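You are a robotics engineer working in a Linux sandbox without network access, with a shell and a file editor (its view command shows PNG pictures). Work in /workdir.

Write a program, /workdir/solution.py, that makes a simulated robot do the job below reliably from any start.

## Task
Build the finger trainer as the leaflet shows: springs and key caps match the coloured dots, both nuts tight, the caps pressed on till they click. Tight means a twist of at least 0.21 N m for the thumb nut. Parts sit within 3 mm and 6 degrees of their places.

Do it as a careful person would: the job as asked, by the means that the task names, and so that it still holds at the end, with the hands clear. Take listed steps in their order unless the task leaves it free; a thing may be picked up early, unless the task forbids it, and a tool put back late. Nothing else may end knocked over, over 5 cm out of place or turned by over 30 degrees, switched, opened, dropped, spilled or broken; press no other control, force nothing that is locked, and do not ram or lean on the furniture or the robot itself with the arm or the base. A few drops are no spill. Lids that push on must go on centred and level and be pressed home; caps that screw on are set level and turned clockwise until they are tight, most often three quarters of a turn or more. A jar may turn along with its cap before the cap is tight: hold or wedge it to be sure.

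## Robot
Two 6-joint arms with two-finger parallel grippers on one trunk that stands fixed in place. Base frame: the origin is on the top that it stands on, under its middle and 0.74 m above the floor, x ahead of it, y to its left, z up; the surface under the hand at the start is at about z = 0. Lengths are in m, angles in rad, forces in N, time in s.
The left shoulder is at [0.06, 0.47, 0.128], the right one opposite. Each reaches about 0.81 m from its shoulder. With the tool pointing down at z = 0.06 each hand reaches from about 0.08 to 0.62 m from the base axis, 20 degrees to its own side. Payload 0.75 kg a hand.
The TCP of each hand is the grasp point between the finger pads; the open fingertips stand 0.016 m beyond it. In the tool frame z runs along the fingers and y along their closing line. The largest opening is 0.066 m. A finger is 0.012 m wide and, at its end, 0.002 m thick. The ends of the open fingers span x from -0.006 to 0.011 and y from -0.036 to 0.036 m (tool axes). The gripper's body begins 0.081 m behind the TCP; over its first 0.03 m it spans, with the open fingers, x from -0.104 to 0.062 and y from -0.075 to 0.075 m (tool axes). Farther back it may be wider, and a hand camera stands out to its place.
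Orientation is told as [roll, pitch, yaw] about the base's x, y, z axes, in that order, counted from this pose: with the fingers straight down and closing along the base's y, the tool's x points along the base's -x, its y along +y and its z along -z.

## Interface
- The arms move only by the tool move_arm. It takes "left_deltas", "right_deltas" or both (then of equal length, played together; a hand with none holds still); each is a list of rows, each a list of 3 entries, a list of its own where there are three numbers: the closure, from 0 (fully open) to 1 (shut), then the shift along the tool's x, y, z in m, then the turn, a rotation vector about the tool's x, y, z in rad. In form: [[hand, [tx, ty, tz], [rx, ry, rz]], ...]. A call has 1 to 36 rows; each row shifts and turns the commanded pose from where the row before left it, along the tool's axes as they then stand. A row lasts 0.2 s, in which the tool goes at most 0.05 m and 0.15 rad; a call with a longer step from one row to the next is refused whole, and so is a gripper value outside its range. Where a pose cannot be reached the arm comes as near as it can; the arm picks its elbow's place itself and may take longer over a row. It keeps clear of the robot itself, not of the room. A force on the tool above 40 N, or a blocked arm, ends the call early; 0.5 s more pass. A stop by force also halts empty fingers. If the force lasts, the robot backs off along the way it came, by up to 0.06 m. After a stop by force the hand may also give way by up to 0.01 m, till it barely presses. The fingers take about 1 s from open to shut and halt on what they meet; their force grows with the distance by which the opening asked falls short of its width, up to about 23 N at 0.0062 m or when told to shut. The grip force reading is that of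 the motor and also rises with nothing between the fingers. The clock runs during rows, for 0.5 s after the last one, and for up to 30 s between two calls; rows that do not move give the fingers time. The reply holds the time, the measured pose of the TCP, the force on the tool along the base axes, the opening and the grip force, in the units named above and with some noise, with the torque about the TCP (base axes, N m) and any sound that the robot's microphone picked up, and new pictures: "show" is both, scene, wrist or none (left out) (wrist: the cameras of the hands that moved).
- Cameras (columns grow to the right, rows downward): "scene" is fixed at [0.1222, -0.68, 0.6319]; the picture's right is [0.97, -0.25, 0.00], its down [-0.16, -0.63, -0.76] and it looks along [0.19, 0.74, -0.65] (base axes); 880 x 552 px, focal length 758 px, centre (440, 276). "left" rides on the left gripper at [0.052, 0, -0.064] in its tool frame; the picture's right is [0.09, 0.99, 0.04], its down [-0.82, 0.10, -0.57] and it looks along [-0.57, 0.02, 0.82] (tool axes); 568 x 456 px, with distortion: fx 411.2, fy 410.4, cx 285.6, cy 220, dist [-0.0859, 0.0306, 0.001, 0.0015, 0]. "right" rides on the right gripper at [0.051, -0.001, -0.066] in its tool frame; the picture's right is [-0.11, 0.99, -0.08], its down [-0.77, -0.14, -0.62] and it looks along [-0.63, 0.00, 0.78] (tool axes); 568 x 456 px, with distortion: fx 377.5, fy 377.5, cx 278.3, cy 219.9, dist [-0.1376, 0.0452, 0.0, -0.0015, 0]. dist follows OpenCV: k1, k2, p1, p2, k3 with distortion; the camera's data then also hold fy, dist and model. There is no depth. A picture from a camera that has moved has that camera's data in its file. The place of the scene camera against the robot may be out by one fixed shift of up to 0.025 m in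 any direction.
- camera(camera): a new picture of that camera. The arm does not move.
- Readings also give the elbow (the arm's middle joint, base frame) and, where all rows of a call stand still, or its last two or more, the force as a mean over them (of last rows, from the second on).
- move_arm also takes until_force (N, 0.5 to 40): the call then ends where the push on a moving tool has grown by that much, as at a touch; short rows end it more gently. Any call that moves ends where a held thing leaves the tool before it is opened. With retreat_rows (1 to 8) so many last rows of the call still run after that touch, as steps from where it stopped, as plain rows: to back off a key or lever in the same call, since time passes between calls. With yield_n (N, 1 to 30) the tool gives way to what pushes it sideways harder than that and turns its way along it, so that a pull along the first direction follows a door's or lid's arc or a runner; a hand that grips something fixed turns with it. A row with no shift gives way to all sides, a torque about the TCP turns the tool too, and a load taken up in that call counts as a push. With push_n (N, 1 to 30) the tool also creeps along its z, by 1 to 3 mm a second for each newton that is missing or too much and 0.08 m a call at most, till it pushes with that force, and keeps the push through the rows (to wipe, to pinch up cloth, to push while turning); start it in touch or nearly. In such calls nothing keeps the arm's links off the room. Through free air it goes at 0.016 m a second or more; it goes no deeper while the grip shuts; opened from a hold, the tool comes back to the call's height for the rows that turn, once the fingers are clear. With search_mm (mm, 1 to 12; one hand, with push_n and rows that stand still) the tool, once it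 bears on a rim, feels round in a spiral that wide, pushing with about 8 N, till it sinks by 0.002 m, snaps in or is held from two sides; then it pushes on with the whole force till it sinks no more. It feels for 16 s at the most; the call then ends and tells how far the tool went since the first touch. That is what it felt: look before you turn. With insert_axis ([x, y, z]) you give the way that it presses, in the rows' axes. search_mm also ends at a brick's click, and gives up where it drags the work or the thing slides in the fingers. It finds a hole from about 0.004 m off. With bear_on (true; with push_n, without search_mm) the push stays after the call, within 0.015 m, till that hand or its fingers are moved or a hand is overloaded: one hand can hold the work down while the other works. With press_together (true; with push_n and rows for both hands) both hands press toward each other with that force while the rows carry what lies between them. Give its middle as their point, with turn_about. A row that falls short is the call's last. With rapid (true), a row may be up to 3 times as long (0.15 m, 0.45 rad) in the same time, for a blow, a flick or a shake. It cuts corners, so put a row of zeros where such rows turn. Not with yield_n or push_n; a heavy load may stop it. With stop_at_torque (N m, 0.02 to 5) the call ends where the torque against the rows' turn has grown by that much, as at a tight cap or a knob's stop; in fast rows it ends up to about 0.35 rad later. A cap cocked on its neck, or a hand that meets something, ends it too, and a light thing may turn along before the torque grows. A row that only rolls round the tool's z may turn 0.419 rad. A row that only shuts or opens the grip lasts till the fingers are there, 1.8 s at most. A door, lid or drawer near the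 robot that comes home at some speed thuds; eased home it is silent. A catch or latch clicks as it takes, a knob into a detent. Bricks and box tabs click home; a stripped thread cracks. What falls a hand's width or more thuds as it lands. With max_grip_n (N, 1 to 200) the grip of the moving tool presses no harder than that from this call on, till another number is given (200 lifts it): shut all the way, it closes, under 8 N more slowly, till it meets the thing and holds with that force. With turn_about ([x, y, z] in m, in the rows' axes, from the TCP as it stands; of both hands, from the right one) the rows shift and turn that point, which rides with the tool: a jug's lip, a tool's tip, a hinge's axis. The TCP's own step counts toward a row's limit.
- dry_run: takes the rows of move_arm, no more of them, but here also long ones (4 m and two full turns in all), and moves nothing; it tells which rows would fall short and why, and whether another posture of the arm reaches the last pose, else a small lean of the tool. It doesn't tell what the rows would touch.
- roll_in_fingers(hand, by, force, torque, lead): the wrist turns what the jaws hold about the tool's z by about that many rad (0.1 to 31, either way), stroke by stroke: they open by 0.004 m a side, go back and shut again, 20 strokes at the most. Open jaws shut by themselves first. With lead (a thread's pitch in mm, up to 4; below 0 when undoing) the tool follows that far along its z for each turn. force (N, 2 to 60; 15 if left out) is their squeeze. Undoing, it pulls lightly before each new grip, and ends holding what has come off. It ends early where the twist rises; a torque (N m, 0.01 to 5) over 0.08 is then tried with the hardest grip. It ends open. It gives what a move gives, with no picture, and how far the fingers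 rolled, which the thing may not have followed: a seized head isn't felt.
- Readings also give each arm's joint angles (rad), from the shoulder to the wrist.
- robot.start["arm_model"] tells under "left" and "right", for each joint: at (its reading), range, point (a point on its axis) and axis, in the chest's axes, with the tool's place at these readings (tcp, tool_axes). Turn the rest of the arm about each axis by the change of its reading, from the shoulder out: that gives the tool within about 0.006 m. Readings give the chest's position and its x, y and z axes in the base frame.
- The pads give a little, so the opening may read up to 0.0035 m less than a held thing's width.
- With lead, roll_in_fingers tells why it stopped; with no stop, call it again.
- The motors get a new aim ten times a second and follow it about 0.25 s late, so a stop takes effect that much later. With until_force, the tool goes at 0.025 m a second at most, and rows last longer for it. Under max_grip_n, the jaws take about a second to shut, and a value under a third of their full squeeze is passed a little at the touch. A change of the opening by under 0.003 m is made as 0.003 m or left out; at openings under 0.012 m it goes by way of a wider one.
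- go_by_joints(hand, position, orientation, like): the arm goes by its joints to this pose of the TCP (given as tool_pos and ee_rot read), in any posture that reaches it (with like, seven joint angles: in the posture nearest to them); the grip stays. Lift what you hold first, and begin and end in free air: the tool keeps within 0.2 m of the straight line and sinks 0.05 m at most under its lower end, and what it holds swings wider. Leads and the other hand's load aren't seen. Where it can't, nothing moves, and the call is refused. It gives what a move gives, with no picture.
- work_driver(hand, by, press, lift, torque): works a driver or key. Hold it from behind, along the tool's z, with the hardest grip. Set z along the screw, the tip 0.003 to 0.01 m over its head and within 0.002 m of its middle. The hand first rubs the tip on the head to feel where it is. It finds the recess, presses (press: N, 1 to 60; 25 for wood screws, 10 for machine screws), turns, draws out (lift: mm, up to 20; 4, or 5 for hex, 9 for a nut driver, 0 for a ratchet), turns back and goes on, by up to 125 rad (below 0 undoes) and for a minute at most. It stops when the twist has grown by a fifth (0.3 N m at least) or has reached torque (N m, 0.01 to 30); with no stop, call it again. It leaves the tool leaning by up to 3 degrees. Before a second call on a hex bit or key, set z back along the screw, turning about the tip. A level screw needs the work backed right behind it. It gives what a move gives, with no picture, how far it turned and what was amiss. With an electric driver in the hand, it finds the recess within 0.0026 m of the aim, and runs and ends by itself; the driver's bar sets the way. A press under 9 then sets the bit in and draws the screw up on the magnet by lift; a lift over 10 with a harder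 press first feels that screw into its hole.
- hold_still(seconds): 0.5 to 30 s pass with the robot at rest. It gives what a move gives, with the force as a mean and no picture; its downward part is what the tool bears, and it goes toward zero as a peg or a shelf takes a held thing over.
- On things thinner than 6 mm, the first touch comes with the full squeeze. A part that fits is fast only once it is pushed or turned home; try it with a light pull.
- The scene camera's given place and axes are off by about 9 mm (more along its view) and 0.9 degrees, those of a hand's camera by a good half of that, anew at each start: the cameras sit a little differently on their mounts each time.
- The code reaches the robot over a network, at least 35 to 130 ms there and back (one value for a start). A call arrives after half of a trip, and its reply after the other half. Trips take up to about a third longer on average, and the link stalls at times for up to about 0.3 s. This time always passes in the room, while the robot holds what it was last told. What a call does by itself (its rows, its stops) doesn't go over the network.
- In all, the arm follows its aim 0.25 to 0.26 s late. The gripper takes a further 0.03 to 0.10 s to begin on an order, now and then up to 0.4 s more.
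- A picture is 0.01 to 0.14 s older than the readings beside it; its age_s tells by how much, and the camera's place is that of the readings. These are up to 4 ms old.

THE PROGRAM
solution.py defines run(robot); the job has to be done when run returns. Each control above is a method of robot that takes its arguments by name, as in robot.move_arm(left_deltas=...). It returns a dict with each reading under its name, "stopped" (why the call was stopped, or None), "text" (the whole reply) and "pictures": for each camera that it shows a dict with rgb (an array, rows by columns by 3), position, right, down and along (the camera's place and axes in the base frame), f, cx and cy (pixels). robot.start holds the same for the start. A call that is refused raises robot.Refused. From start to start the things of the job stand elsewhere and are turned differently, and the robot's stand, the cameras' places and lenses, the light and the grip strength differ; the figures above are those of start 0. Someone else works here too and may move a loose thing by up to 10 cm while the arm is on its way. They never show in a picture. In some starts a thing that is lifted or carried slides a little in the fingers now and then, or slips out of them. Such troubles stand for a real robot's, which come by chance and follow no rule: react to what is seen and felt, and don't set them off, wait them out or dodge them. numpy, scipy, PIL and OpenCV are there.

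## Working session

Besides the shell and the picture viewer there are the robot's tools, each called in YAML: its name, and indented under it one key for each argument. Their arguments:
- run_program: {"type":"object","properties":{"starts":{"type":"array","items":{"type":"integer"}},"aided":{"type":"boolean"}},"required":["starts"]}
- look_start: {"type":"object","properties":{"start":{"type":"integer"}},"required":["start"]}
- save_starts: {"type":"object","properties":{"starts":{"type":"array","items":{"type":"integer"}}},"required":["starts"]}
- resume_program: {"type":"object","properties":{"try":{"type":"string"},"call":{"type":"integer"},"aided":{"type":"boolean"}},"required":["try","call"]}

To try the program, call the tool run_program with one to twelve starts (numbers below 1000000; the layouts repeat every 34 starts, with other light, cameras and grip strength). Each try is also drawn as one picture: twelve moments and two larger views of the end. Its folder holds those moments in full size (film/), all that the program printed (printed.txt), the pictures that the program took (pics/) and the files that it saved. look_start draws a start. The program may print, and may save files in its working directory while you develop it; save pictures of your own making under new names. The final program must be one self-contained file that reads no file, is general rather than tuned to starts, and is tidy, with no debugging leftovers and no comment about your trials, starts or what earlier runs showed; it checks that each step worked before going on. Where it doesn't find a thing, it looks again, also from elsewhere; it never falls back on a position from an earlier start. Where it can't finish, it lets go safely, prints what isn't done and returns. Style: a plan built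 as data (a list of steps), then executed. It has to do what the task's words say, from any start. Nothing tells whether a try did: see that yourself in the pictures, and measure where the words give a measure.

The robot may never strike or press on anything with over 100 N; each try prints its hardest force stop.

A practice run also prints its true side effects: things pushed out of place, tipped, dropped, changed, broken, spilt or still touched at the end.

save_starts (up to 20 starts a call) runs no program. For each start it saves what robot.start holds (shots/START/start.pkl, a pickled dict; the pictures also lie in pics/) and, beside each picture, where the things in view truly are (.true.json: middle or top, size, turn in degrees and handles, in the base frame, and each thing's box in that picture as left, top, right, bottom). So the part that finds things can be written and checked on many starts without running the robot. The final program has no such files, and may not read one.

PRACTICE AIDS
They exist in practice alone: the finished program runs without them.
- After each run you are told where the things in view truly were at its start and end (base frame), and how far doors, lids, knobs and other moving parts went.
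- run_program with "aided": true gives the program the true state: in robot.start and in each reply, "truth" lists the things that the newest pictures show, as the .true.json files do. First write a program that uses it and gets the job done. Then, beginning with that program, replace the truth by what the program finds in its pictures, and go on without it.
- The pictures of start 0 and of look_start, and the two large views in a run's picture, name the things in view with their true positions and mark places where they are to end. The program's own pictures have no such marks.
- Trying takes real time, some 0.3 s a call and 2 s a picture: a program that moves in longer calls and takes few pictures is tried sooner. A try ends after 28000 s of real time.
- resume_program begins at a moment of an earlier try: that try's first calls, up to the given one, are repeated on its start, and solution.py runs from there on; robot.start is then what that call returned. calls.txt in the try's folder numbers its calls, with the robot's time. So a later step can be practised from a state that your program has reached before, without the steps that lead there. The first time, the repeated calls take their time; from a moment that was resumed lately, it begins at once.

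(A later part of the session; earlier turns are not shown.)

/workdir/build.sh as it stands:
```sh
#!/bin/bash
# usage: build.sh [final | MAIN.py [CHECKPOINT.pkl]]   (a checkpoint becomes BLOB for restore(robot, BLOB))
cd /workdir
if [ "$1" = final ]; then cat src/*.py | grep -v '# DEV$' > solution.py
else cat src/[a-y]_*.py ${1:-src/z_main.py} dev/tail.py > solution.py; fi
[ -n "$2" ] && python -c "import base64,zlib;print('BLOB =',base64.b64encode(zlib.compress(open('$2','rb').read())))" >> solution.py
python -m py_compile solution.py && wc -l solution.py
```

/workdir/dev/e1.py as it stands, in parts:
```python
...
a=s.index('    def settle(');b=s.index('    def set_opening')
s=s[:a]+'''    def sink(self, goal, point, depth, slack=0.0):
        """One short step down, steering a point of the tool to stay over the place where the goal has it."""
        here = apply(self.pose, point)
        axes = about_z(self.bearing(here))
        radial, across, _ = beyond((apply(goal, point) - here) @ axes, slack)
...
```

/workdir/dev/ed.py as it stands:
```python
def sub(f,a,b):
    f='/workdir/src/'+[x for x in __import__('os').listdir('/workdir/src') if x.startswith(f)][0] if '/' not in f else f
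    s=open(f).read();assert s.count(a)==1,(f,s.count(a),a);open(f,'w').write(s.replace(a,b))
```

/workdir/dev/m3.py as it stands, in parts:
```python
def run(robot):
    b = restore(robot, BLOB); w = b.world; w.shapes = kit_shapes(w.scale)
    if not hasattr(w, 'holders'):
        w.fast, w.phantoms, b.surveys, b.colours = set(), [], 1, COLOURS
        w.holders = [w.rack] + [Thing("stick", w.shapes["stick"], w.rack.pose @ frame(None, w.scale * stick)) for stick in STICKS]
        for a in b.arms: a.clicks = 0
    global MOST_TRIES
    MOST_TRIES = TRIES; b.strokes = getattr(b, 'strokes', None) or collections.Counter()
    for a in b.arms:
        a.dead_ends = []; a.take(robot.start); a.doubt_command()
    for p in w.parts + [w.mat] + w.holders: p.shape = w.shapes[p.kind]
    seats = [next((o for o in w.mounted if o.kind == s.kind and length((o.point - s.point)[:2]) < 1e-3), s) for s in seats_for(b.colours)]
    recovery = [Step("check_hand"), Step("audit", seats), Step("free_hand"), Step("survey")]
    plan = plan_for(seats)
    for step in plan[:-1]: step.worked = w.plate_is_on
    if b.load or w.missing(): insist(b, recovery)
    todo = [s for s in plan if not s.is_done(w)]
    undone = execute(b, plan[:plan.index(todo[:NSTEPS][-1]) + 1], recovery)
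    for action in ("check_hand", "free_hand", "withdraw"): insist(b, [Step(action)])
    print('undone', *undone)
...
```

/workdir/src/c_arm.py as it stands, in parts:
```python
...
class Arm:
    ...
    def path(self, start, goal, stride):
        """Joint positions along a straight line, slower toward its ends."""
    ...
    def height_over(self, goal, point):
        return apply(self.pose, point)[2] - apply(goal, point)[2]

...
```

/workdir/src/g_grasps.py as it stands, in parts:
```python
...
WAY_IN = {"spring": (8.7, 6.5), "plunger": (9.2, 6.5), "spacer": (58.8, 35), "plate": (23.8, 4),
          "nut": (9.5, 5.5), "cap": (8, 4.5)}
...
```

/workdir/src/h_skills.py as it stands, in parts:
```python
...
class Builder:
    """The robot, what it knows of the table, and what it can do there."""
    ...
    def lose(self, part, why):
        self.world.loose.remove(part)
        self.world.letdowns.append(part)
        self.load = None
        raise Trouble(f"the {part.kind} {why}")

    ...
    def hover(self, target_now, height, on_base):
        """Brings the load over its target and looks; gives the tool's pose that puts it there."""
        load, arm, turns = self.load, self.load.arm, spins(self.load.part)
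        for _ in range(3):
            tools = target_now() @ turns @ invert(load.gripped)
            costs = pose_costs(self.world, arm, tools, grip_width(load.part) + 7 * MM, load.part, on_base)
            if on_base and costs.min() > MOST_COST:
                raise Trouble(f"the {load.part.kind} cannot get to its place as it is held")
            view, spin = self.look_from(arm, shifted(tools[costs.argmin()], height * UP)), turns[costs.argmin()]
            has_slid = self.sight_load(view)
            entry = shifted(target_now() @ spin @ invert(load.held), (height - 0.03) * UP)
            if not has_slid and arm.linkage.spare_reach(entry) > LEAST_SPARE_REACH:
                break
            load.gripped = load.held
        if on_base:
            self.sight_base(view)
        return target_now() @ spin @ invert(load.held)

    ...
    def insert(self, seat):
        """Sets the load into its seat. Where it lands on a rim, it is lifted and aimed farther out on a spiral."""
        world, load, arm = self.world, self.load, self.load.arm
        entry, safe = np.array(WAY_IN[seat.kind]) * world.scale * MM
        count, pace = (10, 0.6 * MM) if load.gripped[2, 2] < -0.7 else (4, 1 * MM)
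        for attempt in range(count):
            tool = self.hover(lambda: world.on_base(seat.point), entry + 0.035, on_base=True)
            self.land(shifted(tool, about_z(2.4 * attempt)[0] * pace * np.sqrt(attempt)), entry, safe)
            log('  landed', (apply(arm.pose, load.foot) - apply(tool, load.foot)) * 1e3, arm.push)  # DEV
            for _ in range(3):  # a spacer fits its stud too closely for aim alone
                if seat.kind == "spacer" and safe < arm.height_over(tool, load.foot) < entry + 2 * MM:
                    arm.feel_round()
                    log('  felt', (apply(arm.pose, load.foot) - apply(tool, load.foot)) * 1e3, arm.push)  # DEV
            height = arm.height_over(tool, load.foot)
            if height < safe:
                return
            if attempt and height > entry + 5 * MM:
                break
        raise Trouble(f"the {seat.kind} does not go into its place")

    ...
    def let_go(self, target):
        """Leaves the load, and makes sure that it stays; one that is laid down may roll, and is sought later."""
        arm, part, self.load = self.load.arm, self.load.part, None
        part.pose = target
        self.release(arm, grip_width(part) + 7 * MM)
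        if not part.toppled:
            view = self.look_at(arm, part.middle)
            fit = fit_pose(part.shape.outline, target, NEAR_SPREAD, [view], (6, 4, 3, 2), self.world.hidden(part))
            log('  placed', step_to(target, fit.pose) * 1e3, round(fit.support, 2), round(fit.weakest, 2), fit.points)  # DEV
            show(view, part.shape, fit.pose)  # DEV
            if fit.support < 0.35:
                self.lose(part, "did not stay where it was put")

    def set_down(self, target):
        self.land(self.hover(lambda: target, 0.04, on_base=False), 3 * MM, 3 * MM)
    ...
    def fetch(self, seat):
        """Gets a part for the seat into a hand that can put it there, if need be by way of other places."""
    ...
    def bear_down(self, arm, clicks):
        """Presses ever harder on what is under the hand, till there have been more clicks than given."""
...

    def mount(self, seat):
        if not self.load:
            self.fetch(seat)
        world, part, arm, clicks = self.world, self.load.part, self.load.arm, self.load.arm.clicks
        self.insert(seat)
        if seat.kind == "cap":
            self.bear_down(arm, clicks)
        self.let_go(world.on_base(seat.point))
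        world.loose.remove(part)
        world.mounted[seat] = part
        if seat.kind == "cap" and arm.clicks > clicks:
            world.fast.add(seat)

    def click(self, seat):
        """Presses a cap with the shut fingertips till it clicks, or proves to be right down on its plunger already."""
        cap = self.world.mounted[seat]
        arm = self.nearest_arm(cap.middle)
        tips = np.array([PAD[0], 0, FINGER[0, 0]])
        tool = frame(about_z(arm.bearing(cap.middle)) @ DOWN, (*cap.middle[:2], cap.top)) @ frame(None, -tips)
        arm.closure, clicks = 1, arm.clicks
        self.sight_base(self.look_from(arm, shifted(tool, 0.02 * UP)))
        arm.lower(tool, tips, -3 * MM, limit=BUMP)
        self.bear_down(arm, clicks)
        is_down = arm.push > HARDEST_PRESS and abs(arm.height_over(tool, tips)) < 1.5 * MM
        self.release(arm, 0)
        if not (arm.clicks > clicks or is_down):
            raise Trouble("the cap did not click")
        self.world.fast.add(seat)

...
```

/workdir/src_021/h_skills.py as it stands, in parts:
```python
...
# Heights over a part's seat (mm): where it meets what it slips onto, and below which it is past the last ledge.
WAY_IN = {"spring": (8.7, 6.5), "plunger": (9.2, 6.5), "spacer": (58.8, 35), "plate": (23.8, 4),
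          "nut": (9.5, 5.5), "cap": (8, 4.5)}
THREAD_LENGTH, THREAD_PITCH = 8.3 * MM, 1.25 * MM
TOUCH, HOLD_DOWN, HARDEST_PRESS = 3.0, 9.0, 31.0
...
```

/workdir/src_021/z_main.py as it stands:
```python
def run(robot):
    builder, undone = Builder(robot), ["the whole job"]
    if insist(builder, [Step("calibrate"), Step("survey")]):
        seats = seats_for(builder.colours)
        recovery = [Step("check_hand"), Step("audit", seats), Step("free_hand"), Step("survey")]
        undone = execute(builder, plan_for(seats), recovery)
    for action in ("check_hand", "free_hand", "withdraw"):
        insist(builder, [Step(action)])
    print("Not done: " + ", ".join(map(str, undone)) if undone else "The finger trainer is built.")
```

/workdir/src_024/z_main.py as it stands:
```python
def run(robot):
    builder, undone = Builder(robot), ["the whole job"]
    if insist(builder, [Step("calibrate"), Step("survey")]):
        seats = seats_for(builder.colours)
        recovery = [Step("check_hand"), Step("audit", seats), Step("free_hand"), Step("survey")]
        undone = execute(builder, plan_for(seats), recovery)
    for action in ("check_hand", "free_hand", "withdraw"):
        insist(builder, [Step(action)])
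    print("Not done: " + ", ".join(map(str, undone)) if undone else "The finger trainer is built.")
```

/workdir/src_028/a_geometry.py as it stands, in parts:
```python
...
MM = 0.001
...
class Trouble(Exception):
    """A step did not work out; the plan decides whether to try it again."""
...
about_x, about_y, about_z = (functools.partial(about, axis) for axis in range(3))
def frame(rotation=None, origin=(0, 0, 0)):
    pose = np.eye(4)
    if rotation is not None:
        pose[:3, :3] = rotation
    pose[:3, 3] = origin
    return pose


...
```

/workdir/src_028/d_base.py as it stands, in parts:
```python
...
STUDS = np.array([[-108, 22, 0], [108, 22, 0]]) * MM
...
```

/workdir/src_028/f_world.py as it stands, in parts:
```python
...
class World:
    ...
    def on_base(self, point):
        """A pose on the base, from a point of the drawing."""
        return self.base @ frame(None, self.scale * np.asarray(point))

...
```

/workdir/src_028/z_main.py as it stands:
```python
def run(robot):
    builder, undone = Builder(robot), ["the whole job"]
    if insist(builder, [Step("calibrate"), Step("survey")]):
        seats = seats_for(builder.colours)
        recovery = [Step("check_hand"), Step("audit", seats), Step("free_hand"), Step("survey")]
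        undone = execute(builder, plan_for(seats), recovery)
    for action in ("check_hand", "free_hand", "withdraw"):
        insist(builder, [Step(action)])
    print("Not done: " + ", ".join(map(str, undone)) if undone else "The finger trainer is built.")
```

```bash
cd /workdir; for d in runs/028_start* runs/024_start*; do echo -n "$(basename $d) "; awk '/STEP mount plate/{f=1} f&&/landed|placed/{printf "%s | ", $0} /STEP mount yellow nut/{f=0}' $d/log.txt | sed 's/  */ /g; s/\[[0-9]* [0-9]*\] //g' | tr -d '\n'; grep -m1 'seat nut yellow True' $d/log.txt | sed 's/  */ /g; s/.*True//'; echo; done | grep .; sed -n '/^def kit_shapes/,/^$/p' src/e_shapes.py; grep -n 'PLATE_SEAT\|^STUDS\|^PEGS' src/d_base.py src/e_shapes.py; dev/lg 028_start42 490 530 -s | grep -v ' seat \| pin '
```

```text
028_start35 
028_start36 landed [0.6 0.16 0.39] 13.8 | placed [10.59 -4.68 -1.18 -0.21 0.56 0.65] 0.92 0.78 158 |  [ 4.9 -18.76 0. 0.22 -0.25 0.84] 0.78 0.67 312
028_start38 landed [ 0.61 -0.27 -0.4 ] 9.8 | placed [ 9.76 -1.38 4.03 0.54 0.07 -0.31] 0.89 0.76 182 |  [ 6.46 -1.73 -0. -0.28 0.08 1.5 ] 0.74 0.69 216
028_start42 landed [0.41 0.45 2.96] 12.2 | placed [ 31.95 -22.72 1.53 -0.64 1.01 2.2 ] 0.83 0.67 181 |  [ 5.83 -26.96 -0. 0.57 -0.01 0.83] 0.74 0.63 295
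028_start43 landed [-0.28 0.63 0.32] 8.1 | placed [11.07 0.24 0.91 -0.37 -0.79 -0.38] 0.92 0.85 179 |  [ -6. -15.94 -0. -0.23 0.4 0.28] 0.77 0.68 255
028_start47 landed [-0.34 0.66 0.56] 9.7 | placed [-11.43 -1.37 1.08 0.77 0.3 -0.22] 0.83 0.52 185 |  [ -6.85 -15.05 0. -0.55 -0.29 0.58] 0.75 0.67 310
028_start53 landed [ 0.79 -0.54 21.09] 7.6 | landed [-0.4 -0.52 7.1 ] 8.8 | landed [ 0.15 0.07 -0.18] 13.2 | placed [11.39 -0. 1.18 0.07 0.14 -0.2 ] 0.9 0.74 183 |  [-1.25 7.2 -0. -0.16 -0.07 0.62] 0.76 0.69 233
028_start64 landed [0.66 1.03 0.13] 10.3 | placed [10.23 0.8 5.09 -0.16 -0.3 -0.14] 0.92 0.76 180 |  [ -3.51 -16.89 0. 0.08 0.55 0.5 ] 0.77 0.71 297
028_start65 landed [0.23 0.06 0.55] 13.2 | placed [13.17 -0.18 1.92 -0.34 0.2 -0.15] 0.89 0.73 189 |  [ 4.08 1.15 0. -0.1 -0.05 1.15] 0.76 0.69 248
028_start66 landed [ 0.53 -0.67 0.03] 11.0 | placed [-2.38 2.41 0.79 -0.17 0.39 0.39] 0.9 0.78 167 |  [-7.72 -6.2 0. -0.06 -0.32 0.59] 0.72 0.66 157
028_start67 landed [0.35 0.2 0.61] 7.8 | placed [-11.74 3.8 -2.53 0.16 0.42 0.54] 0.85 0.71 171 |  [ 3.74 -1.61 -0. -0.3 0.09 1.33] 0.74 0.63 214
028_start93 landed [ 0.46 -0.53 0.17] 9.6 | placed [11.8 0.37 -1.45 0.85 -0.36 -0.21] 0.88 0.79 181 |  [-9.08 -3.97 0.02 -0.08 -0.03 0.42] 0.76 0.65 222
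024_start46 landed [ 0.1 -0.54 6.39] 10.9 | landed [-0.45 -0.73 6.43] 14.2 | landed [ 0.06 0.96 -0.08] 9.2 | placed [ 6.19 5.44 5.68 -1.1 -0.08 0.4 ] 0.92 0.76 159 |  [ 1.1 -4.24 0. 0.44 0.44 0.87] 0.72 0.57 196
024_start49 landed [-0.25 0.16 6.39] 8.0 | landed [-0.52 0. 6.5 ] 7.1 | landed [1.03 1.38 0.02] 11.2 | placed [19.84 -9.11 -2.93 0.12 -0.06 0.74] 0.83 0.67 172 |  [ 7.67 -10.93 0. -0.16 -0.29 0.23] 0.72 0.68 298
024_start51 landed [0.19 0.26 6.81] 7.3 | landed [-0.05 -0.47 6.57] 12.1 | landed [0.51 1.76 0.61] 10.4 | placed [13.54 1.25 3.99 0.49 0.42 -0.74] 0.84 0.74 166 |  [ 1.49 -13.09 0. -0.19 -0.02 0.09] 0.72 0.64 299
024_start52 landed [ 1.03 -0.21 0.47] 12.2 | placed [ 6.82 0.36 0.05 -0.12 0.57 0.06] 0.89 0.77 160 |  [-6.01 0.35 -0.01 -0.08 -0.49 0.82] 0.72 0.62 194
024_start56 landed [ 0.01 -0.3 0.27] 14.3 | placed [12.77 0.26 -1.62 0.27 -0.21 0.14] 0.91 0.68 187 |  [-0.19 -7.01 0. -0.18 0.06 0.92] 0.72 0.63 234
024_start57 landed [-0.37 -0.71 0.17] 9.2 | placed [ 6.77 0.07 -1.38 0.96 -0.6 -0.36] 0.9 0.75 190 |  [ -5.64 -15.52 -0. -1.02 0.05 0.58] 0.77 0.72 290
024_start58 landed [ 0.99 -0.47 2.07] 5.2 | placed [13.44 -0.81 0.77 0.44 0.68 -0.51] 0.88 0.77 184 |  [-6.18 11.07 0. -0.47 -0.41 0.47] 0.75 0.66 252
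024_start59 landed [ 0.63 -0.38 0.07] 8.0 | placed [ 7.9 -0.96 -0.27 0.19 0.61 -0.49] 0.89 0.73 188 |  [-6.14 2.37 0.01 0.09 -0.37 0.82] 0.76 0.63 246
024_start60 landed [ 0.5 0.38 25.03] 7.1 | landed [-0.2 -0.09 0.47] 11.2 | placed [ 9.98 -0.12 -1.48 -0.63 0.08 -0.52] 0.88 0.78 168 |  [ -0.94 -13.88 -0.01 0.12 0.05 0.86] 0.74 0.69 253
024_start61 landed [-0.68 -0.6 0.19] 8.7 | placed [ 8.77 -0.25 -0.09 0.24 -0.68 -0.14] 0.92 0.81 166 |  [ 6.1 -10.41 0. 0.09 0.79 1.21] 0.76 0.68 202
024_start62 landed [ 0.45 -0.09 0.35] 15.6 | placed [12.85 1.96 0.34 0.09 0.41 -0.21] 0.89 0.75 189 |  [ -0.45 -19.91 -0.01 -0.15 -0.37 0.68] 0.73 0.66 289
024_start63 landed [ 0.64 -0.09 -0.14] 7.0 | placed [ 4. 4.46 3.44 -0.49 0.39 0.62] 0.9 0.8 162 |  [ 0.64 5.51 0. -0.14 0.13 1.1 ] 0.72 0.55 206
def kit_shapes(scale):
    plate_holes = np.r_[np.c_[PEGS[:, :2] / MM, [6.95] * 5], np.c_[STUDS[:, :2] / MM, [4.45] * 2]] - (0, 22, 0)
    return {
        "spring": Turned([(0, 8), (0.9, 8.9), (28.7, 8.9), (29.6, 8)], (7.1, 7.1), scale),
        "plunger": Turned([(0, 4), (2.2, 5.9), (9.2, 5.9), (9.2, 10.9), (12.4, 10.9), (12.4, 6), (33.5, 6),
                           (35, 4.8), (35, 3.4), (42, 3.4), (43, 2.4)], (0, 0), scale),
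        "spacer": Turned([(0, 9), (35, 9)], (4.3, 4.3), scale),
        "nut": Turned([(0, 7.9), (4.2, 7.9), (4.2, 13.2), (14.2, 13.2)], (4.2, 4.2), scale),
        "cap": Turned([(0, 11.9), (13.2, 11.9), (14, 11.2)], (3.6, 0), scale),
        "stud": Turned([(0, 4), (58.8, 4)], (0, 0), scale),
        "peg": Turned([(0, 6), (8.7, 6)], (0, 0), scale),
        "plate": Slab((244, 48, 6), scale, plate_holes),
        "rack": Slab((250, 30, 12), scale, [(50 * i, 0, 6.7) for i in range(-2, 3)]),
        "stick": Slab((8, 64, 12), scale),
        "mat": Slab((540, 300, 10), scale, corner=16),
        "rest": Slab((150, 25, 8), scale),
        "base": Slab((250, 110, 18.3), scale, corner=16),
        "leaflet": Slab((430, 500, 100), 1),
    }

src/d_base.py:5:PEGS = np.array([[-64, 11, 0], [-32, 26, 0], [0, 32, 0], [32, 28, 0], [64, 18, 0]]) * MM
src/d_base.py:6:STUDS = np.array([[-108, 22, 0], [108, 22, 0]]) * MM
src/d_base.py:8:PLATE_SEAT, PALM_REST = np.array([[0, 22, 35], [0, -37.5, 0]]) * MM
[490 768] base again [-0 -0.01 -1.38 0.33 0.07 0.02] 0.6132496021994612
[490 768] CHECKPOINT
[490 768] STEP mount plate
[490 768] MOVE plate plain right [394.81 -41.19 16.66] tilt 0 pitch 0 cost 1.7 
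[491 776] hover [0.04 -0.8 0.68 -0 -0.79 0 ] 0.96 0.94 170
[493 779] sink [-1.02 0.18 12.34] [-1 -6 0] 3.8
[494 779] sink [-0.8 0.08 11.14] [1 -5 0] 3.7
[495 780] sink [0.19 0.32 9.12] [3 -7 0] 3.4
[496 781] sink [0.11 -0.12 7.25] [3 -3 0] 2.7
[497 782] sink [-0.37 -0.17 3.56] [-1 -1 0] 2.2
[498 782] sink [0.17 0.62 1.07] [0 -1 -2] 2.0
[499 784] gripped 0.0455 0.0466 32.8 [0.06 -2.54 -1.74 -0.72 0.27 -0.86]
[501 788] in hand [3.43 -0.17 0.15 0.13 -0.27 0.02] 0.83 0.76 166 0.0455 
[501 788] base [0 0.01 0.53 -0 0.05 -0 ] 0.69 12
[503 790] sink [-0.05 -0.45 36.87] [1 4 3] 3.4
[504 791] sink [-0.46 -0.35 34.77] [1 5 3] 3.6
[505 792] sink [-0.54 -0.17 31.56] [1 4 -3] 2.5
[506 792] sink [0.04 -0.04 30.53] [1 0 -3] 3.7
[507 793] sink [-0.36 -0.01 27.85] [-1 3 -3] 2.5
[508 794] sink [-0.19 -0.04 26.34] [1 2 -2] 3.4
[509 795] sink [0.82 -0.08 25.52] [1 0 2] 3.7
[510 796] sink [0.32 -0.19 23.72] [3 0 1] 3.4
[511 796] sink [0.05 0.12 21.8 ] [3 -2 3] 3.7
[512 797] sink [-0.27 -0.15 20.21] [1 0 3] 3.6
[513 798] sink [-0.32 -0.29 18.32] [1 2 3] 1.2
[514 798] sink [0.19 0.14 16.69] [1 -2 -2] 3.6
[515 799] sink [0.39 0.04 15.09] [1 -2 -2] 3.8
[516 800] sink [0.3 0.19 13.29] [3 -2 -2] 2.5
[517 801] sink [0.44 0.18 11.69] [3 -2 0] 4.1
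[518 802] sink [-0.24 0.36 9.48] [1 -2 -4] 3.4
[519 802] sink [-0.76 0.04 6.69] [1 0 -6] 2.3
[520 803] sink [-0.32 -0.62 5.68] [2 -1 -2] 4.1
[521 804] sink [0.28 -0.55 3.86] [1 -3 -0] 4.7
[522 805] sink [0.52 -0.16 3.06] [1 -3 1] 3.7
[523 806] sink [0.6 -0.11 2.96] [1 -3 1] 12.2
[523 806] landed [0.41 0.45 2.96] 12.2
[527 811] placed [31.95 -22.72 1.53 -0.64 1.01 2.2 ] 0.83 0.67 181
[527 811] CHECKPOINT
[527 811] STEP audit
[530 818] base again [-0.01 0 -1.96 -0.09 0.19 0.02] 0.41942292446170243
[530 818] CHECKPOINT
[530 818] STEP mount yellow nut
[530 818] MOVE nut yellow right [258.07 -226.56 9.81] tilt 0 pitch -10 cost 0.3 
```

```bash
cd /workdir; python - <<'E'
import pickle,numpy as np,cv2
R=pickle.load(open('/workdir/runs/028_start42/rec.pkl','rb'))
ims=[]
for i in (528,529,530,641,642,643):
    im=cv2.imdecode(list(R[i][2]['pictures'].values())[0]['rgb'],1); im=cv2.resize(im[20:440,50:530],(640,560),interpolation=cv2.INTER_CUBIC); cv2.putText(im,str(i),(3,14),0,.5,(255,0,0)); ims.append(im)
cv2.imwrite('/workdir/view/a.png',np.vstack([np.hstack(ims[:3]),np.hstack(ims[3:])])[...,::-1])
E
```

```text
(no output)
```

View /workdir/view/a.png

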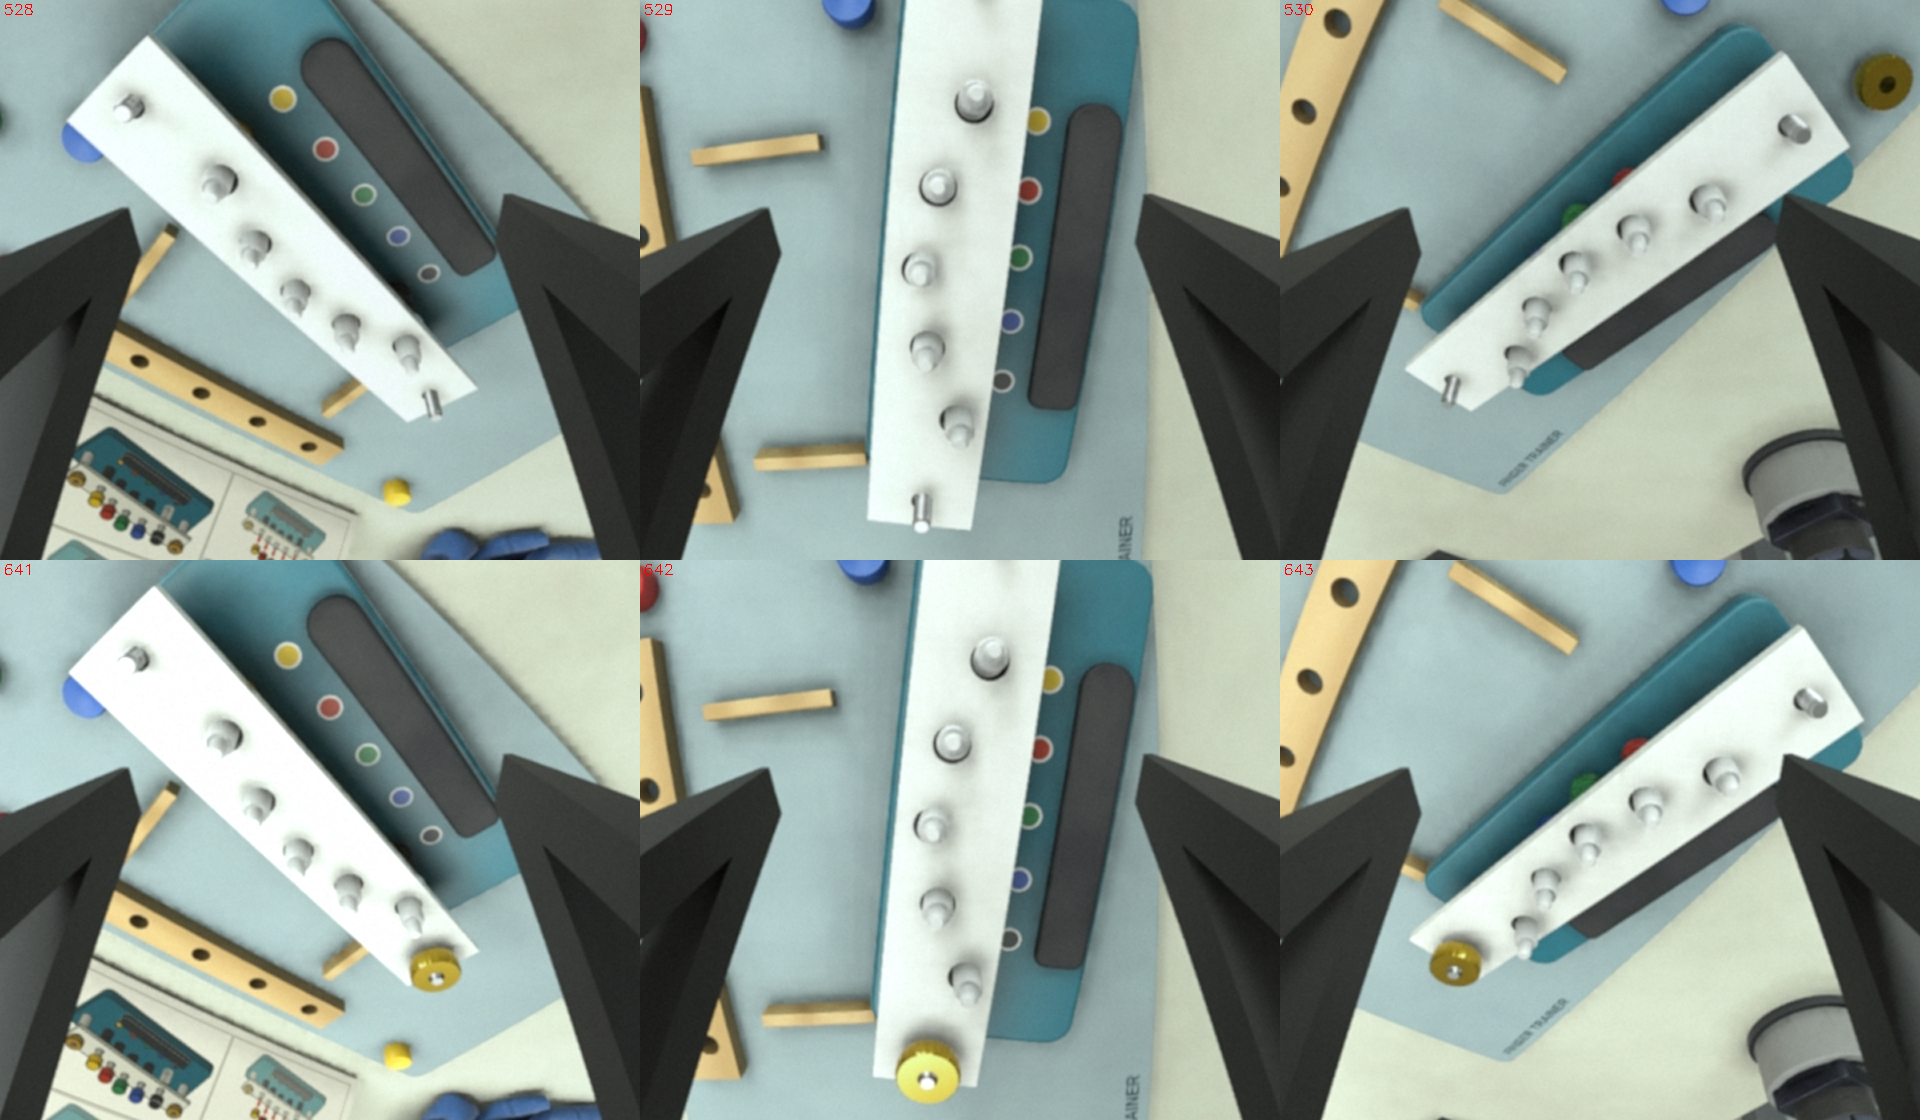

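```bash
cd /workdir; python - <<'E'
import sys,re; sys.path.insert(0,'dev')
from ed import sub
sub('g','''"plate": (23.8, 4),
          "nut": (9.5, 5.5), "cap": (8, 4.5)}
''','''"plate": (23.8, 1.7),
          "nut": (9.5, 5.5), "cap": (8, 4.5)}

# These parts fit the studs too closely for aim alone; below these heights (mm) they may feel their way.
FEEL_BELOW = {"spacer": 61, "plate": 9}
''')
sub('h','''            for _ in range(3):  # a spacer fits its stud too closely for aim alone
                if seat.kind == "spacer" and safe < arm.height_over(tool, load.foot) < entry + 2 * MM:
''','''            for _ in range(3):
                if safe < arm.height_over(tool, load.foot) < FEEL_BELOW.get(seat.kind, 0) * world.scale * MM:
''')
sub('h','''        """Leaves the load, and makes sure that it stays; one that is laid down may roll, and is sought later."""
''','''        """Leaves the load and gives the pose that it is seen in; one that is laid down may roll, and is sought later."""
''')
sub('h','''                self.lose(part, "did not stay where it was put")
''','''                self.lose(part, "did not stay where it was put")
            return fit.pose
''')
s=open('src/h_skills.py').read()
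a=s.index('    def mount('); b=s.index('    def click(')
s=s[:a]+'''    def mount(self, seat):
        """Fetches a part and sets it in. A plate that hangs on a stud at one end is lifted and set in again."""
        world = self.world
        for _ in range(3):
            if not self.load:
                self.fetch(seat)
            part, arm, clicks = self.load.part, self.load.arm, self.load.arm.clicks
            self.insert(seat)
            if seat.kind == "cap":
                self.bear_down(arm, clicks)
            seen = self.let_go(world.on_base(seat.point))
            if seat.kind != "plate" or (seen - part.pose)[2, 3] + abs(seen[2, 0]) * STUDS[1, 0] < 3 * MM:
                break
        else:
            raise Trouble("the plate does not lie flat")
        world.loose.remove(part)
        world.mounted[seat] = part
        if seat.kind == "cap" and arm.clicks > clicks:
            world.fast.add(seat)

'''+s[b:]
open('src/h_skills.py','w').write(s)
s=open('dev/m3.py').read()
open('dev/m10.py','w').write(s.replace("    if b.load or","""    w.base = w.base @ frame(about_z(YAW)); Builder.sight_base = lambda s, v: None
    if b.load or""")+'YAW = 0.006\n')
E
grep -h ' felt' runs/028_*/log.txt | sed 's/  */ /g' | head -20; ./build.sh dev/m10.py runs/028_start42/ck490.pkl
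```

```text
[481 754] felt [-0.85 0.48 -0.18] 0.4
[428 716] felt [ 0.54 -0.58 -0.26] 2.8
[442 662] felt [-0.02 -1.3 0.91] 5.5
[384 584] felt [ 0.94 -0.73 0.33] 1.8
[378 601] felt [ 0.52 0.28 -0.08] 0.8
1973 solution.py
```

resume_program:
  try: "028_start42"
  call: 490

```text
start 42: the program ran to its end; ended at 789 s after 9 calls; force stops 0; side effects: none; picture: runs/032_start42/film.png
truly, at the start (base frame, m): trainer base middle [0.292, -0.075, 0.039], turned -96.0 degrees; black spring middle [0.356, 0.184, 0.016], turned -116.0 degrees; plunger middle [0.421, 0.199, 0.022], turned 118.0 degrees; blue spring middle [0.226, 0.192, 0.016], turned -86.0 degrees; plunger middle [0.458, 0.012, 0.025], turned 14.0 degrees; green spring middle [0.361, 0.12, 0.016], turned -158.0 degrees; plunger middle [0.463, -0.036, 0.025], turned -19.0 degrees; red spring middle [0.293, 0.148, 0.016], turned 176.0 degrees; plunger middle [0.531, -0.083, 0.005], turned 125.0 degrees; yellow spring middle [0.323, 0.18, 0.016], turned -55.0 degrees; plunger middle [0.506, -0.156, 0.022], turned -103.0 degrees; guide plate middle [0.394, -0.041, 0.016], turned -88.0 degrees; spacer middle [0.286, 0.226, 0.009], turned -71.0 degrees; spacer middle [0.346, -0.328, 0.009], turned 77.0 degrees; black key cap middle [0.519, -0.305, -0.001], turned 149.0 degrees; blue key cap middle [0.358, -0.191, 0.008], turned 44.0 degrees
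truly, at the end (base frame, m): trainer base middle [0.292, -0.076, 0.039], turned -96.0 degrees; black spring middle [0.309, -0.016, 0.034], turned 128.0 degrees; plunger middle [0.316, -0.11, 0.06], turned 62.0 degrees; blue spring middle [0.321, -0.047, 0.034], turned 125.0 degrees; plunger middle [0.309, -0.016, 0.06], turned -32.0 degrees; green spring middle [0.323, -0.079, 0.034], turned 169.0 degrees; plunger middle [0.321, -0.047, 0.06], turned 35.0 degrees; red spring middle [0.316, -0.11, 0.034], turned 69.0 degrees; plunger middle [0.304, -0.14, 0.06], turned 138.0 degrees; yellow spring middle [0.303, -0.139, 0.034], turned 149.0 degrees; plunger middle [0.323, -0.079, 0.06], turned -60.0 degrees; guide plate middle [0.394, -0.041, 0.016], turned -88.0 degrees; spacer middle [0.324, 0.026, 0.036], turned 125.0 degrees; spacer middle [0.302, -0.181, 0.036], turned -138.0 degrees; black key cap middle [0.519, -0.305, -0.001], turned 149.0 degrees; blue key cap middle [0.358, -0.191, 0.008], turned 44.0 degrees
undone
```

```bash
cd /workdir; sed -i 's/step.worked = w.plate_is_on/step.worked = True/' dev/m10.py; ./build.sh dev/m10.py runs/028_start42/ck490.pkl
```

```text
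1973 solution.py
```

resume_program:
  try: "028_start42"
  call: 490

```text
start 42: the program ran to its end; ended at 825 s after 47 calls; force stops 0; side effects: none; picture: runs/033_start42/film.png
truly, at the start (base frame, m): trainer base middle [0.292, -0.075, 0.039], turned -96.0 degrees; black spring middle [0.356, 0.184, 0.016], turned -116.0 degrees; plunger middle [0.421, 0.199, 0.022], turned 118.0 degrees; blue spring middle [0.226, 0.192, 0.016], turned -86.0 degrees; plunger middle [0.458, 0.012, 0.025], turned 14.0 degrees; green spring middle [0.361, 0.12, 0.016], turned -158.0 degrees; plunger middle [0.463, -0.036, 0.025], turned -19.0 degrees; red spring middle [0.293, 0.148, 0.016], turned 176.0 degrees; plunger middle [0.531, -0.083, 0.005], turned 125.0 degrees; yellow spring middle [0.323, 0.18, 0.016], turned -55.0 degrees; plunger middle [0.506, -0.156, 0.022], turned -103.0 degrees; guide plate middle [0.394, -0.041, 0.016], turned -88.0 degrees; spacer middle [0.286, 0.226, 0.009], turned -71.0 degrees; spacer middle [0.346, -0.328, 0.009], turned 77.0 degrees; black key cap middle [0.519, -0.305, -0.001], turned 149.0 degrees; blue key cap middle [0.358, -0.191, 0.008], turned 44.0 degrees
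truly, at the end (base frame, m): trainer base middle [0.292, -0.075, 0.039], turned -96.0 degrees; plunger middle [0.316, -0.109, 0.06], turned 62.0 degrees; plunger middle [0.309, -0.015, 0.06], turned -32.0 degrees; plunger middle [0.321, -0.047, 0.06], turned 35.0 degrees; plunger middle [0.304, -0.139, 0.06], turned 138.0 degrees; plunger middle [0.323, -0.079, 0.06], turned -60.0 degrees; guide plate middle [0.313, -0.077, 0.056], turned -96.0 degrees; spacer middle [0.302, -0.181, 0.036], turned -138.0 degrees; black key cap middle [0.519, -0.305, -0.001], turned 149.0 degrees; blue key cap middle [0.358, -0.191, 0.008], turned 44.0 degrees; green key cap middle [0.392, -0.242, 0.008], turned -103.0 degrees; red key cap middle [0.472, -0.184, 0.008], turned -132.0 degrees; yellow key cap middle [0.453, 0.169, 0.008], turned 67.0 degrees; thumb nut middle [0.259, -0.227, 0.009], turned 124.0 degrees; thumb nut middle [0.403, -0.3, 0.009], turned 95.0 degrees; muscle stimulator middle [0.365, -0.412, 0.049], turned 6.0 degrees
undone
```

```bash
cd /workdir; dev/lg $(ls runs | tail -1) 0 999 | cut -c1-220
```

```text
[0 768] STEP mount plate
[0 768] MOVE plate plain right [394.81 -41.19 16.66] tilt 0 pitch 0 cost 1.7 
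[3 773] hover [0.17 -0.61 1.1 0.02 -0.91 0 ] 0.96 0.95 172
[12 781] gripped 0.0455 0.0466 32.6 [0.86 -2.34 -4.32 -0.34 -0.15 -0.76]
[14 786] in hand [1.02 -2.63 -3.29 -0.06 -0.29 0.05] 0.84 0.79 167 0.0455 
[36 802] landed [0.27 0.32 2.88] 13.7
[37 812] STOPPED stopped in row 2 (right hand): it sank and bears again, or is held from two sides; the commanded pose is now the measured one
[37 812] felt [-0.34 0.62 -0.41] -2.5
[43 820] placed [27.9 -0.4 -2.76 -0.41 0.23 -0.42] 0.85 0.71 184
[43 820] CHECKPOINT
[43 820] STEP check_hand
[44 820] CHECKPOINT
[44 820] STEP free_hand
[44 820] CHECKPOINT
[44 820] STEP withdraw
[47 825] CHECKPOINT
[47 825] cpu 0.862910983
```

```bash
cd /workdir; python - <<'E'
s=open('dev/m10.py').read()
s=s.replace("    if b.load or","""    WAY_IN['plate'] = (23.8, 4); lg = Builder.let_go
    def let_go(self, target):
        r = lg(self, target)
        if WAY_IN['plate'][1] == 4:
            WAY_IN['plate'] = (23.8, 1.7); w.base = w.base @ frame(about_z(-YAW), (0.0, 0.001, 0))
        return r
    Builder.let_go = let_go
    if b.load or""")
open('dev/m11.py','w').write(s)
E
./build.sh dev/m11.py runs/028_start42/ck490.pkl
```

```text
1980 solution.py
```

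resume_program:
  try: "028_start42"
  call: 490

```text
start 42: the program ran to its end; ended at 815 s after 44 calls; force stops 0; side effects: none; picture: runs/034_start42/film.png
truly, at the start (base frame, m): trainer base middle [0.292, -0.075, 0.039], turned -96.0 degrees; black spring middle [0.356, 0.184, 0.016], turned -116.0 degrees; plunger middle [0.421, 0.199, 0.022], turned 118.0 degrees; blue spring middle [0.226, 0.192, 0.016], turned -86.0 degrees; plunger middle [0.458, 0.012, 0.025], turned 14.0 degrees; green spring middle [0.361, 0.12, 0.016], turned -158.0 degrees; plunger middle [0.463, -0.036, 0.025], turned -19.0 degrees; red spring middle [0.293, 0.148, 0.016], turned 176.0 degrees; plunger middle [0.531, -0.083, 0.005], turned 125.0 degrees; yellow spring middle [0.323, 0.18, 0.016], turned -55.0 degrees; plunger middle [0.506, -0.156, 0.022], turned -103.0 degrees; guide plate middle [0.394, -0.041, 0.016], turned -88.0 degrees; spacer middle [0.286, 0.226, 0.009], turned -71.0 degrees; spacer middle [0.346, -0.328, 0.009], turned 77.0 degrees; black key cap middle [0.519, -0.305, -0.001], turned 149.0 degrees; blue key cap middle [0.358, -0.191, 0.008], turned 44.0 degrees
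truly, at the end (base frame, m): trainer base middle [0.292, -0.075, 0.039], turned -96.0 degrees; plunger middle [0.316, -0.109, 0.06], turned 61.0 degrees; plunger middle [0.309, -0.015, 0.06], turned -32.0 degrees; plunger middle [0.321, -0.047, 0.06], turned 35.0 degrees; plunger middle [0.304, -0.139, 0.06], turned 138.0 degrees; plunger middle [0.323, -0.079, 0.06], turned -60.0 degrees; guide plate middle [0.313, -0.077, 0.056], turned -96.0 degrees; spacer middle [0.302, -0.181, 0.036], turned -138.0 degrees; black key cap middle [0.519, -0.305, -0.001], turned 149.0 degrees; blue key cap middle [0.358, -0.191, 0.008], turned 44.0 degrees; green key cap middle [0.392, -0.242, 0.008], turned -103.0 degrees; red key cap middle [0.472, -0.184, 0.008], turned -132.0 degrees; yellow key cap middle [0.453, 0.169, 0.008], turned 67.0 degrees; thumb nut middle [0.259, -0.227, 0.009], turned 124.0 degrees; thumb nut middle [0.403, -0.3, 0.009], turned 95.0 degrees; muscle stimulator middle [0.365, -0.412, 0.049], turned 6.0 degrees
undone
```

```bash
cd /workdir; dev/lg $(ls runs | tail -1) 0 999 | cut -c1-220
```

```text
[0 768] STEP mount plate
[0 768] MOVE plate plain right [394.81 -41.19 16.66] tilt 0 pitch 0 cost 1.7 
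[3 773] hover [0.17 -0.61 1.1 0.02 -0.91 0 ] 0.96 0.95 172
[11 781] gripped 0.0455 0.0466 33.2 [0.89 3.72 5.71 0.36 -0.03 0.22]
[13 785] in hand [3.06 4.02 5.36 -0.15 -0.29 0.07] 0.82 0.74 168 0.0455 
[36 803] landed [-0.11 0.3 0.01] 12.6
[40 809] placed [23.38 1.07 -0.24 -0.35 0.13 -0.12] 0.85 0.72 184
[40 809] CHECKPOINT
[40 809] STEP check_hand
[41 810] CHECKPOINT
[41 810] STEP free_hand
[41 810] CHECKPOINT
[41 810] STEP withdraw
[44 815] CHECKPOINT
[44 815] cpu 0.874722604
```

```bash
cd /workdir; sed -i 's/^YAW = .*/YAW = 0.009/' dev/m11.py; ./build.sh dev/m11.py runs/028_start42/ck490.pkl
```

```text
1980 solution.py
```

resume_program:
  try: "028_start42"
  call: 490

```text
start 42: the program ran to its end; ended at 828 s after 43 calls; force stops 0; side effects: none; picture: runs/035_start42/film.png
truly, at the start (base frame, m): trainer base middle [0.292, -0.075, 0.039], turned -96.0 degrees; black spring middle [0.356, 0.184, 0.016], turned -116.0 degrees; plunger middle [0.421, 0.199, 0.022], turned 118.0 degrees; blue spring middle [0.226, 0.192, 0.016], turned -86.0 degrees; plunger middle [0.458, 0.012, 0.025], turned 14.0 degrees; green spring middle [0.361, 0.12, 0.016], turned -158.0 degrees; plunger middle [0.463, -0.036, 0.025], turned -19.0 degrees; red spring middle [0.293, 0.148, 0.016], turned 176.0 degrees; plunger middle [0.531, -0.083, 0.005], turned 125.0 degrees; yellow spring middle [0.323, 0.18, 0.016], turned -55.0 degrees; plunger middle [0.506, -0.156, 0.022], turned -103.0 degrees; guide plate middle [0.394, -0.041, 0.016], turned -88.0 degrees; spacer middle [0.286, 0.226, 0.009], turned -71.0 degrees; spacer middle [0.346, -0.328, 0.009], turned 77.0 degrees; black key cap middle [0.519, -0.305, -0.001], turned 149.0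 degrees; blue key cap middle [0.358, -0.191, 0.008], turned 44.0 degrees
truly, at the end (base frame, m): trainer base middle [0.292, -0.075, 0.039], turned -96.0 degrees; plunger middle [0.316, -0.109, 0.06], turned 62.0 degrees; plunger middle [0.309, -0.015, 0.06], turned -32.0 degrees; plunger middle [0.321, -0.047, 0.06], turned 35.0 degrees; plunger middle [0.304, -0.139, 0.06], turned 138.0 degrees; plunger middle [0.323, -0.079, 0.06], turned -60.0 degrees; guide plate middle [0.313, -0.078, 0.056], turned -96.0 degrees; spacer middle [0.302, -0.181, 0.036], turned -138.0 degrees; black key cap middle [0.519, -0.305, -0.001], turned 149.0 degrees; blue key cap middle [0.358, -0.191, 0.008], turned 44.0 degrees; green key cap middle [0.392, -0.242, 0.008], turned -103.0 degrees; red key cap middle [0.472, -0.184, 0.008], turned -132.0 degrees; yellow key cap middle [0.453, 0.169, 0.008], turned 67.0 degrees; thumb nut middle [0.259, -0.227, 0.009], turned 124.0 degrees; thumb nut middle [0.403, -0.3, 0.009], turned 95.0 degrees; muscle stimulator middle [0.365, -0.412, 0.049], turned 6.0 degrees
undone
```

```bash
cd /workdir; dev/lg $(ls runs | tail -1) 0 999 | cut -c1-220
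```

```text
[0 768] STEP mount plate
[0 768] MOVE plate plain right [394.81 -41.19 16.66] tilt 0 pitch 0 cost 1.7 
[3 773] hover [0.17 0.67 0.95 -0.22 -0.84 0.06] 0.96 0.95 172
[11 781] gripped 0.0455 0.0466 32.6 [-2.21 2.89 -4.38 -1.07 -0.8 -0.71]
[13 785] in hand [4.45 2.01 -2.2 0.2 -0.26 0.13] 0.82 0.73 166 0.0455 
[32 800] landed [-0.22 0.06 5.91] 8.4
[33 815] STOPPED stopped in row 2 (right hand): it sank and bears again, or is held from two sides; the commanded pose is now the measured one
[33 815] felt [-1.04 -1.17 -0.65] -3.4
[39 822] placed [23.85 -0.64 -7.23 0.77 -0.6 -0.2 ] 0.87 0.73 184
[39 822] CHECKPOINT
[39 822] STEP check_hand
[40 823] CHECKPOINT
[40 823] STEP free_hand
[40 823] CHECKPOINT
[40 823] STEP withdraw
[43 828] CHECKPOINT
[43 828] cpu 0.895641616
```

```bash
cd /workdir; python - <<'E'
s=open('dev/m3.py').read()
s=s.replace("    if b.load or","""    w.loose.append(w.mounted.pop(next(s for s in w.mounted if s.kind == 'plate')))
    if b.load or""")
open('dev/m11.py','w').write(s)
E
./build.sh dev/m11.py runs/028_start42/ck527.pkl
```

```text
1972 solution.py
```

resume_program:
  try: "028_start42"
  call: 527

```text
start 42: the program ran to its end; ended at 856 s after 44 calls; force stops 0; side effects: none; picture: runs/036_start42/film.png
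truly, at the start (base frame, m): trainer base middle [0.292, -0.075, 0.039], turned -96.0 degrees; black spring middle [0.356, 0.184, 0.016], turned -116.0 degrees; plunger middle [0.421, 0.199, 0.022], turned 118.0 degrees; blue spring middle [0.226, 0.192, 0.016], turned -86.0 degrees; plunger middle [0.458, 0.012, 0.025], turned 14.0 degrees; green spring middle [0.361, 0.12, 0.016], turned -158.0 degrees; plunger middle [0.463, -0.036, 0.025], turned -19.0 degrees; red spring middle [0.293, 0.148, 0.016], turned 176.0 degrees; plunger middle [0.531, -0.083, 0.005], turned 125.0 degrees; yellow spring middle [0.323, 0.18, 0.016], turned -55.0 degrees; plunger middle [0.506, -0.156, 0.022], turned -103.0 degrees; guide plate middle [0.394, -0.041, 0.016], turned -88.0 degrees; spacer middle [0.286, 0.226, 0.009], turned -71.0 degrees; spacer middle [0.346, -0.328, 0.009], turned 77.0 degrees; black key cap middle [0.519, -0.305, -0.001], turned 149.0 degrees; blue key cap middle [0.358, -0.191, 0.008], turned 44.0 degrees
truly, at the end (base frame, m): trainer base middle [0.292, -0.075, 0.039], turned -96.0 degrees; plunger middle [0.316, -0.11, 0.06], turned 61.0 degrees; plunger middle [0.309, -0.015, 0.06], turned -32.0 degrees; plunger middle [0.321, -0.047, 0.06], turned 35.0 degrees; plunger middle [0.304, -0.139, 0.06], turned 138.0 degrees; plunger middle [0.323, -0.079, 0.06], turned -60.0 degrees; guide plate middle [0.314, -0.077, 0.056], turned -96.0 degrees; spacer middle [0.302, -0.181, 0.036], turned -138.0 degrees; black key cap middle [0.519, -0.305, -0.001], turned 149.0 degrees; blue key cap middle [0.358, -0.191, 0.008], turned 44.0 degrees; green key cap middle [0.392, -0.242, 0.008], turned -103.0 degrees; red key cap middle [0.472, -0.184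, 0.008], turned -132.0 degrees; yellow key cap middle [0.453, 0.169, 0.008], turned 67.0 degrees; thumb nut middle [0.258, -0.227, 0.009], turned 124.0 degrees; thumb nut middle [0.403, -0.3, 0.009], turned 95.0 degrees; muscle stimulator middle [0.365, -0.412, 0.049], turned 6.0 degrees
undone
```

```bash
cd /workdir; dev/lg $(ls runs | tail -1) 0 999 | cut -c1-220; sed -i 's/^NSTEPS, TRIES = .*/NSTEPS, TRIES = 1, 3/' dev/m3.py; ./build.sh dev/m3.py runs/028_start35/ck216.pkl
```

```text
[0 811] STEP mount plate
[0 811] MOVE plate plain right [313.62 -77.46 56.52] tilt 0 pitch 0 cost 0.7 
[3 816] hover [-0.03 -0.81 0.22 -0.67 0.34 0.04] 0.74 0.61 129
[11 823] gripped 0.0455 0.0466 32.9 [2.62 -2.72 5.02 -0 0.51 0.94]
[13 827] in hand [5.95 -17.57 4.34 0.18 -0.29 1.61] 0.81 0.75 166 0.0455 
[13 827] base [0.01 -0.02 -1.1 0 0.16 -0.01] 0.67 11
[36 844] landed [0.28 0.53 -0.28] 13.0
[40 850] placed [32.89 -0.13 -2.21 -0.73 0.69 -0.14] 0.83 0.63 182
[40 850] CHECKPOINT
[40 850] STEP check_hand
[41 851] CHECKPOINT
[41 851] STEP free_hand
[41 851] CHECKPOINT
[41 851] STEP withdraw
[44 856] CHECKPOINT
[44 856] cpu 1.168332501
1971 solution.py
```

resume_program:
  try: "028_start35"
  call: 216

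```text
start 35: the program ran to its end; ended at 560 s after 42 calls; force stops 0; side effects: none; picture: runs/037_start35/film.png
truly, at the start (base frame, m): trainer base middle [0.269, -0.091, 0.037], turned -83.0 degrees; black spring middle [0.326, -0.296, 0.014], turned 78.0 degrees; plunger middle [0.442, 0.028, 0.023], turned -86.0 degrees; blue spring middle [0.218, 0.093, 0.014], turned 124.0 degrees; plunger middle [0.445, -0.02, 0.023], turned -14.0 degrees; green spring middle [0.277, 0.078, 0.014], turned 66.0 degrees; plunger middle [0.448, -0.068, 0.023], turned 25.0 degrees; red spring middle [0.335, 0.212, -0.001], turned 5.0 degrees; plunger middle [0.451, -0.115, 0.023], turned 10.0 degrees; yellow spring middle [0.31, 0.116, 0.014], turned 4.0 degrees; plunger middle [0.481, -0.148, 0.02], turned -88.0 degrees; guide plate middle [0.387, -0.074, 0.014], turned 102.0 degrees; spacer middle [0.309, 0.175, 0.017], turned 140.0 degrees; spacer middle [0.29, 0.15, 0.017], turned 68.0 degrees; black key cap middle [0.471, -0.34, -0.003], turned 95.0 degrees; blue key cap middle [0.376, -0.346, -0.003], turned 48.0 degrees
truly, at the end (base frame, m): trainer base middle [0.269, -0.091, 0.037], turned -83.0 degrees; black spring middle [0.273, -0.03, 0.031], turned -130.0 degrees; plunger middle [0.442, 0.028, 0.023], turned -86.0 degrees; blue spring middle [0.29, -0.057, 0.031], turned 169.0 degrees; plunger middle [0.445, -0.02, 0.023], turned -14.0 degrees; green spring middle [0.3, -0.088, 0.031], turned 96.0 degrees; plunger middle [0.448, -0.067, 0.023], turned 25.0 degrees; red spring middle [0.3, -0.118, 0.031], turned 14.0 degrees; plunger middle [0.451, -0.115, 0.023], turned 10.0 degrees; yellow spring middle [0.31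, 0.116, 0.014], turned 4.0 degrees; plunger middle [0.481, -0.148, 0.02], turned -88.0 degrees; guide plate middle [0.386, -0.074, 0.014], turned 101.0 degrees; spacer middle [0.309, 0.175, 0.017], turned 140.0 degrees; spacer middle [0.29, 0.15, 0.017], turned 68.0 degrees; black key cap middle [0.471, -0.34, -0.003], turned 95.0 degrees; blue key cap middle [0.376, -0.346, -0.003], turned 48.0 degrees
undone
```

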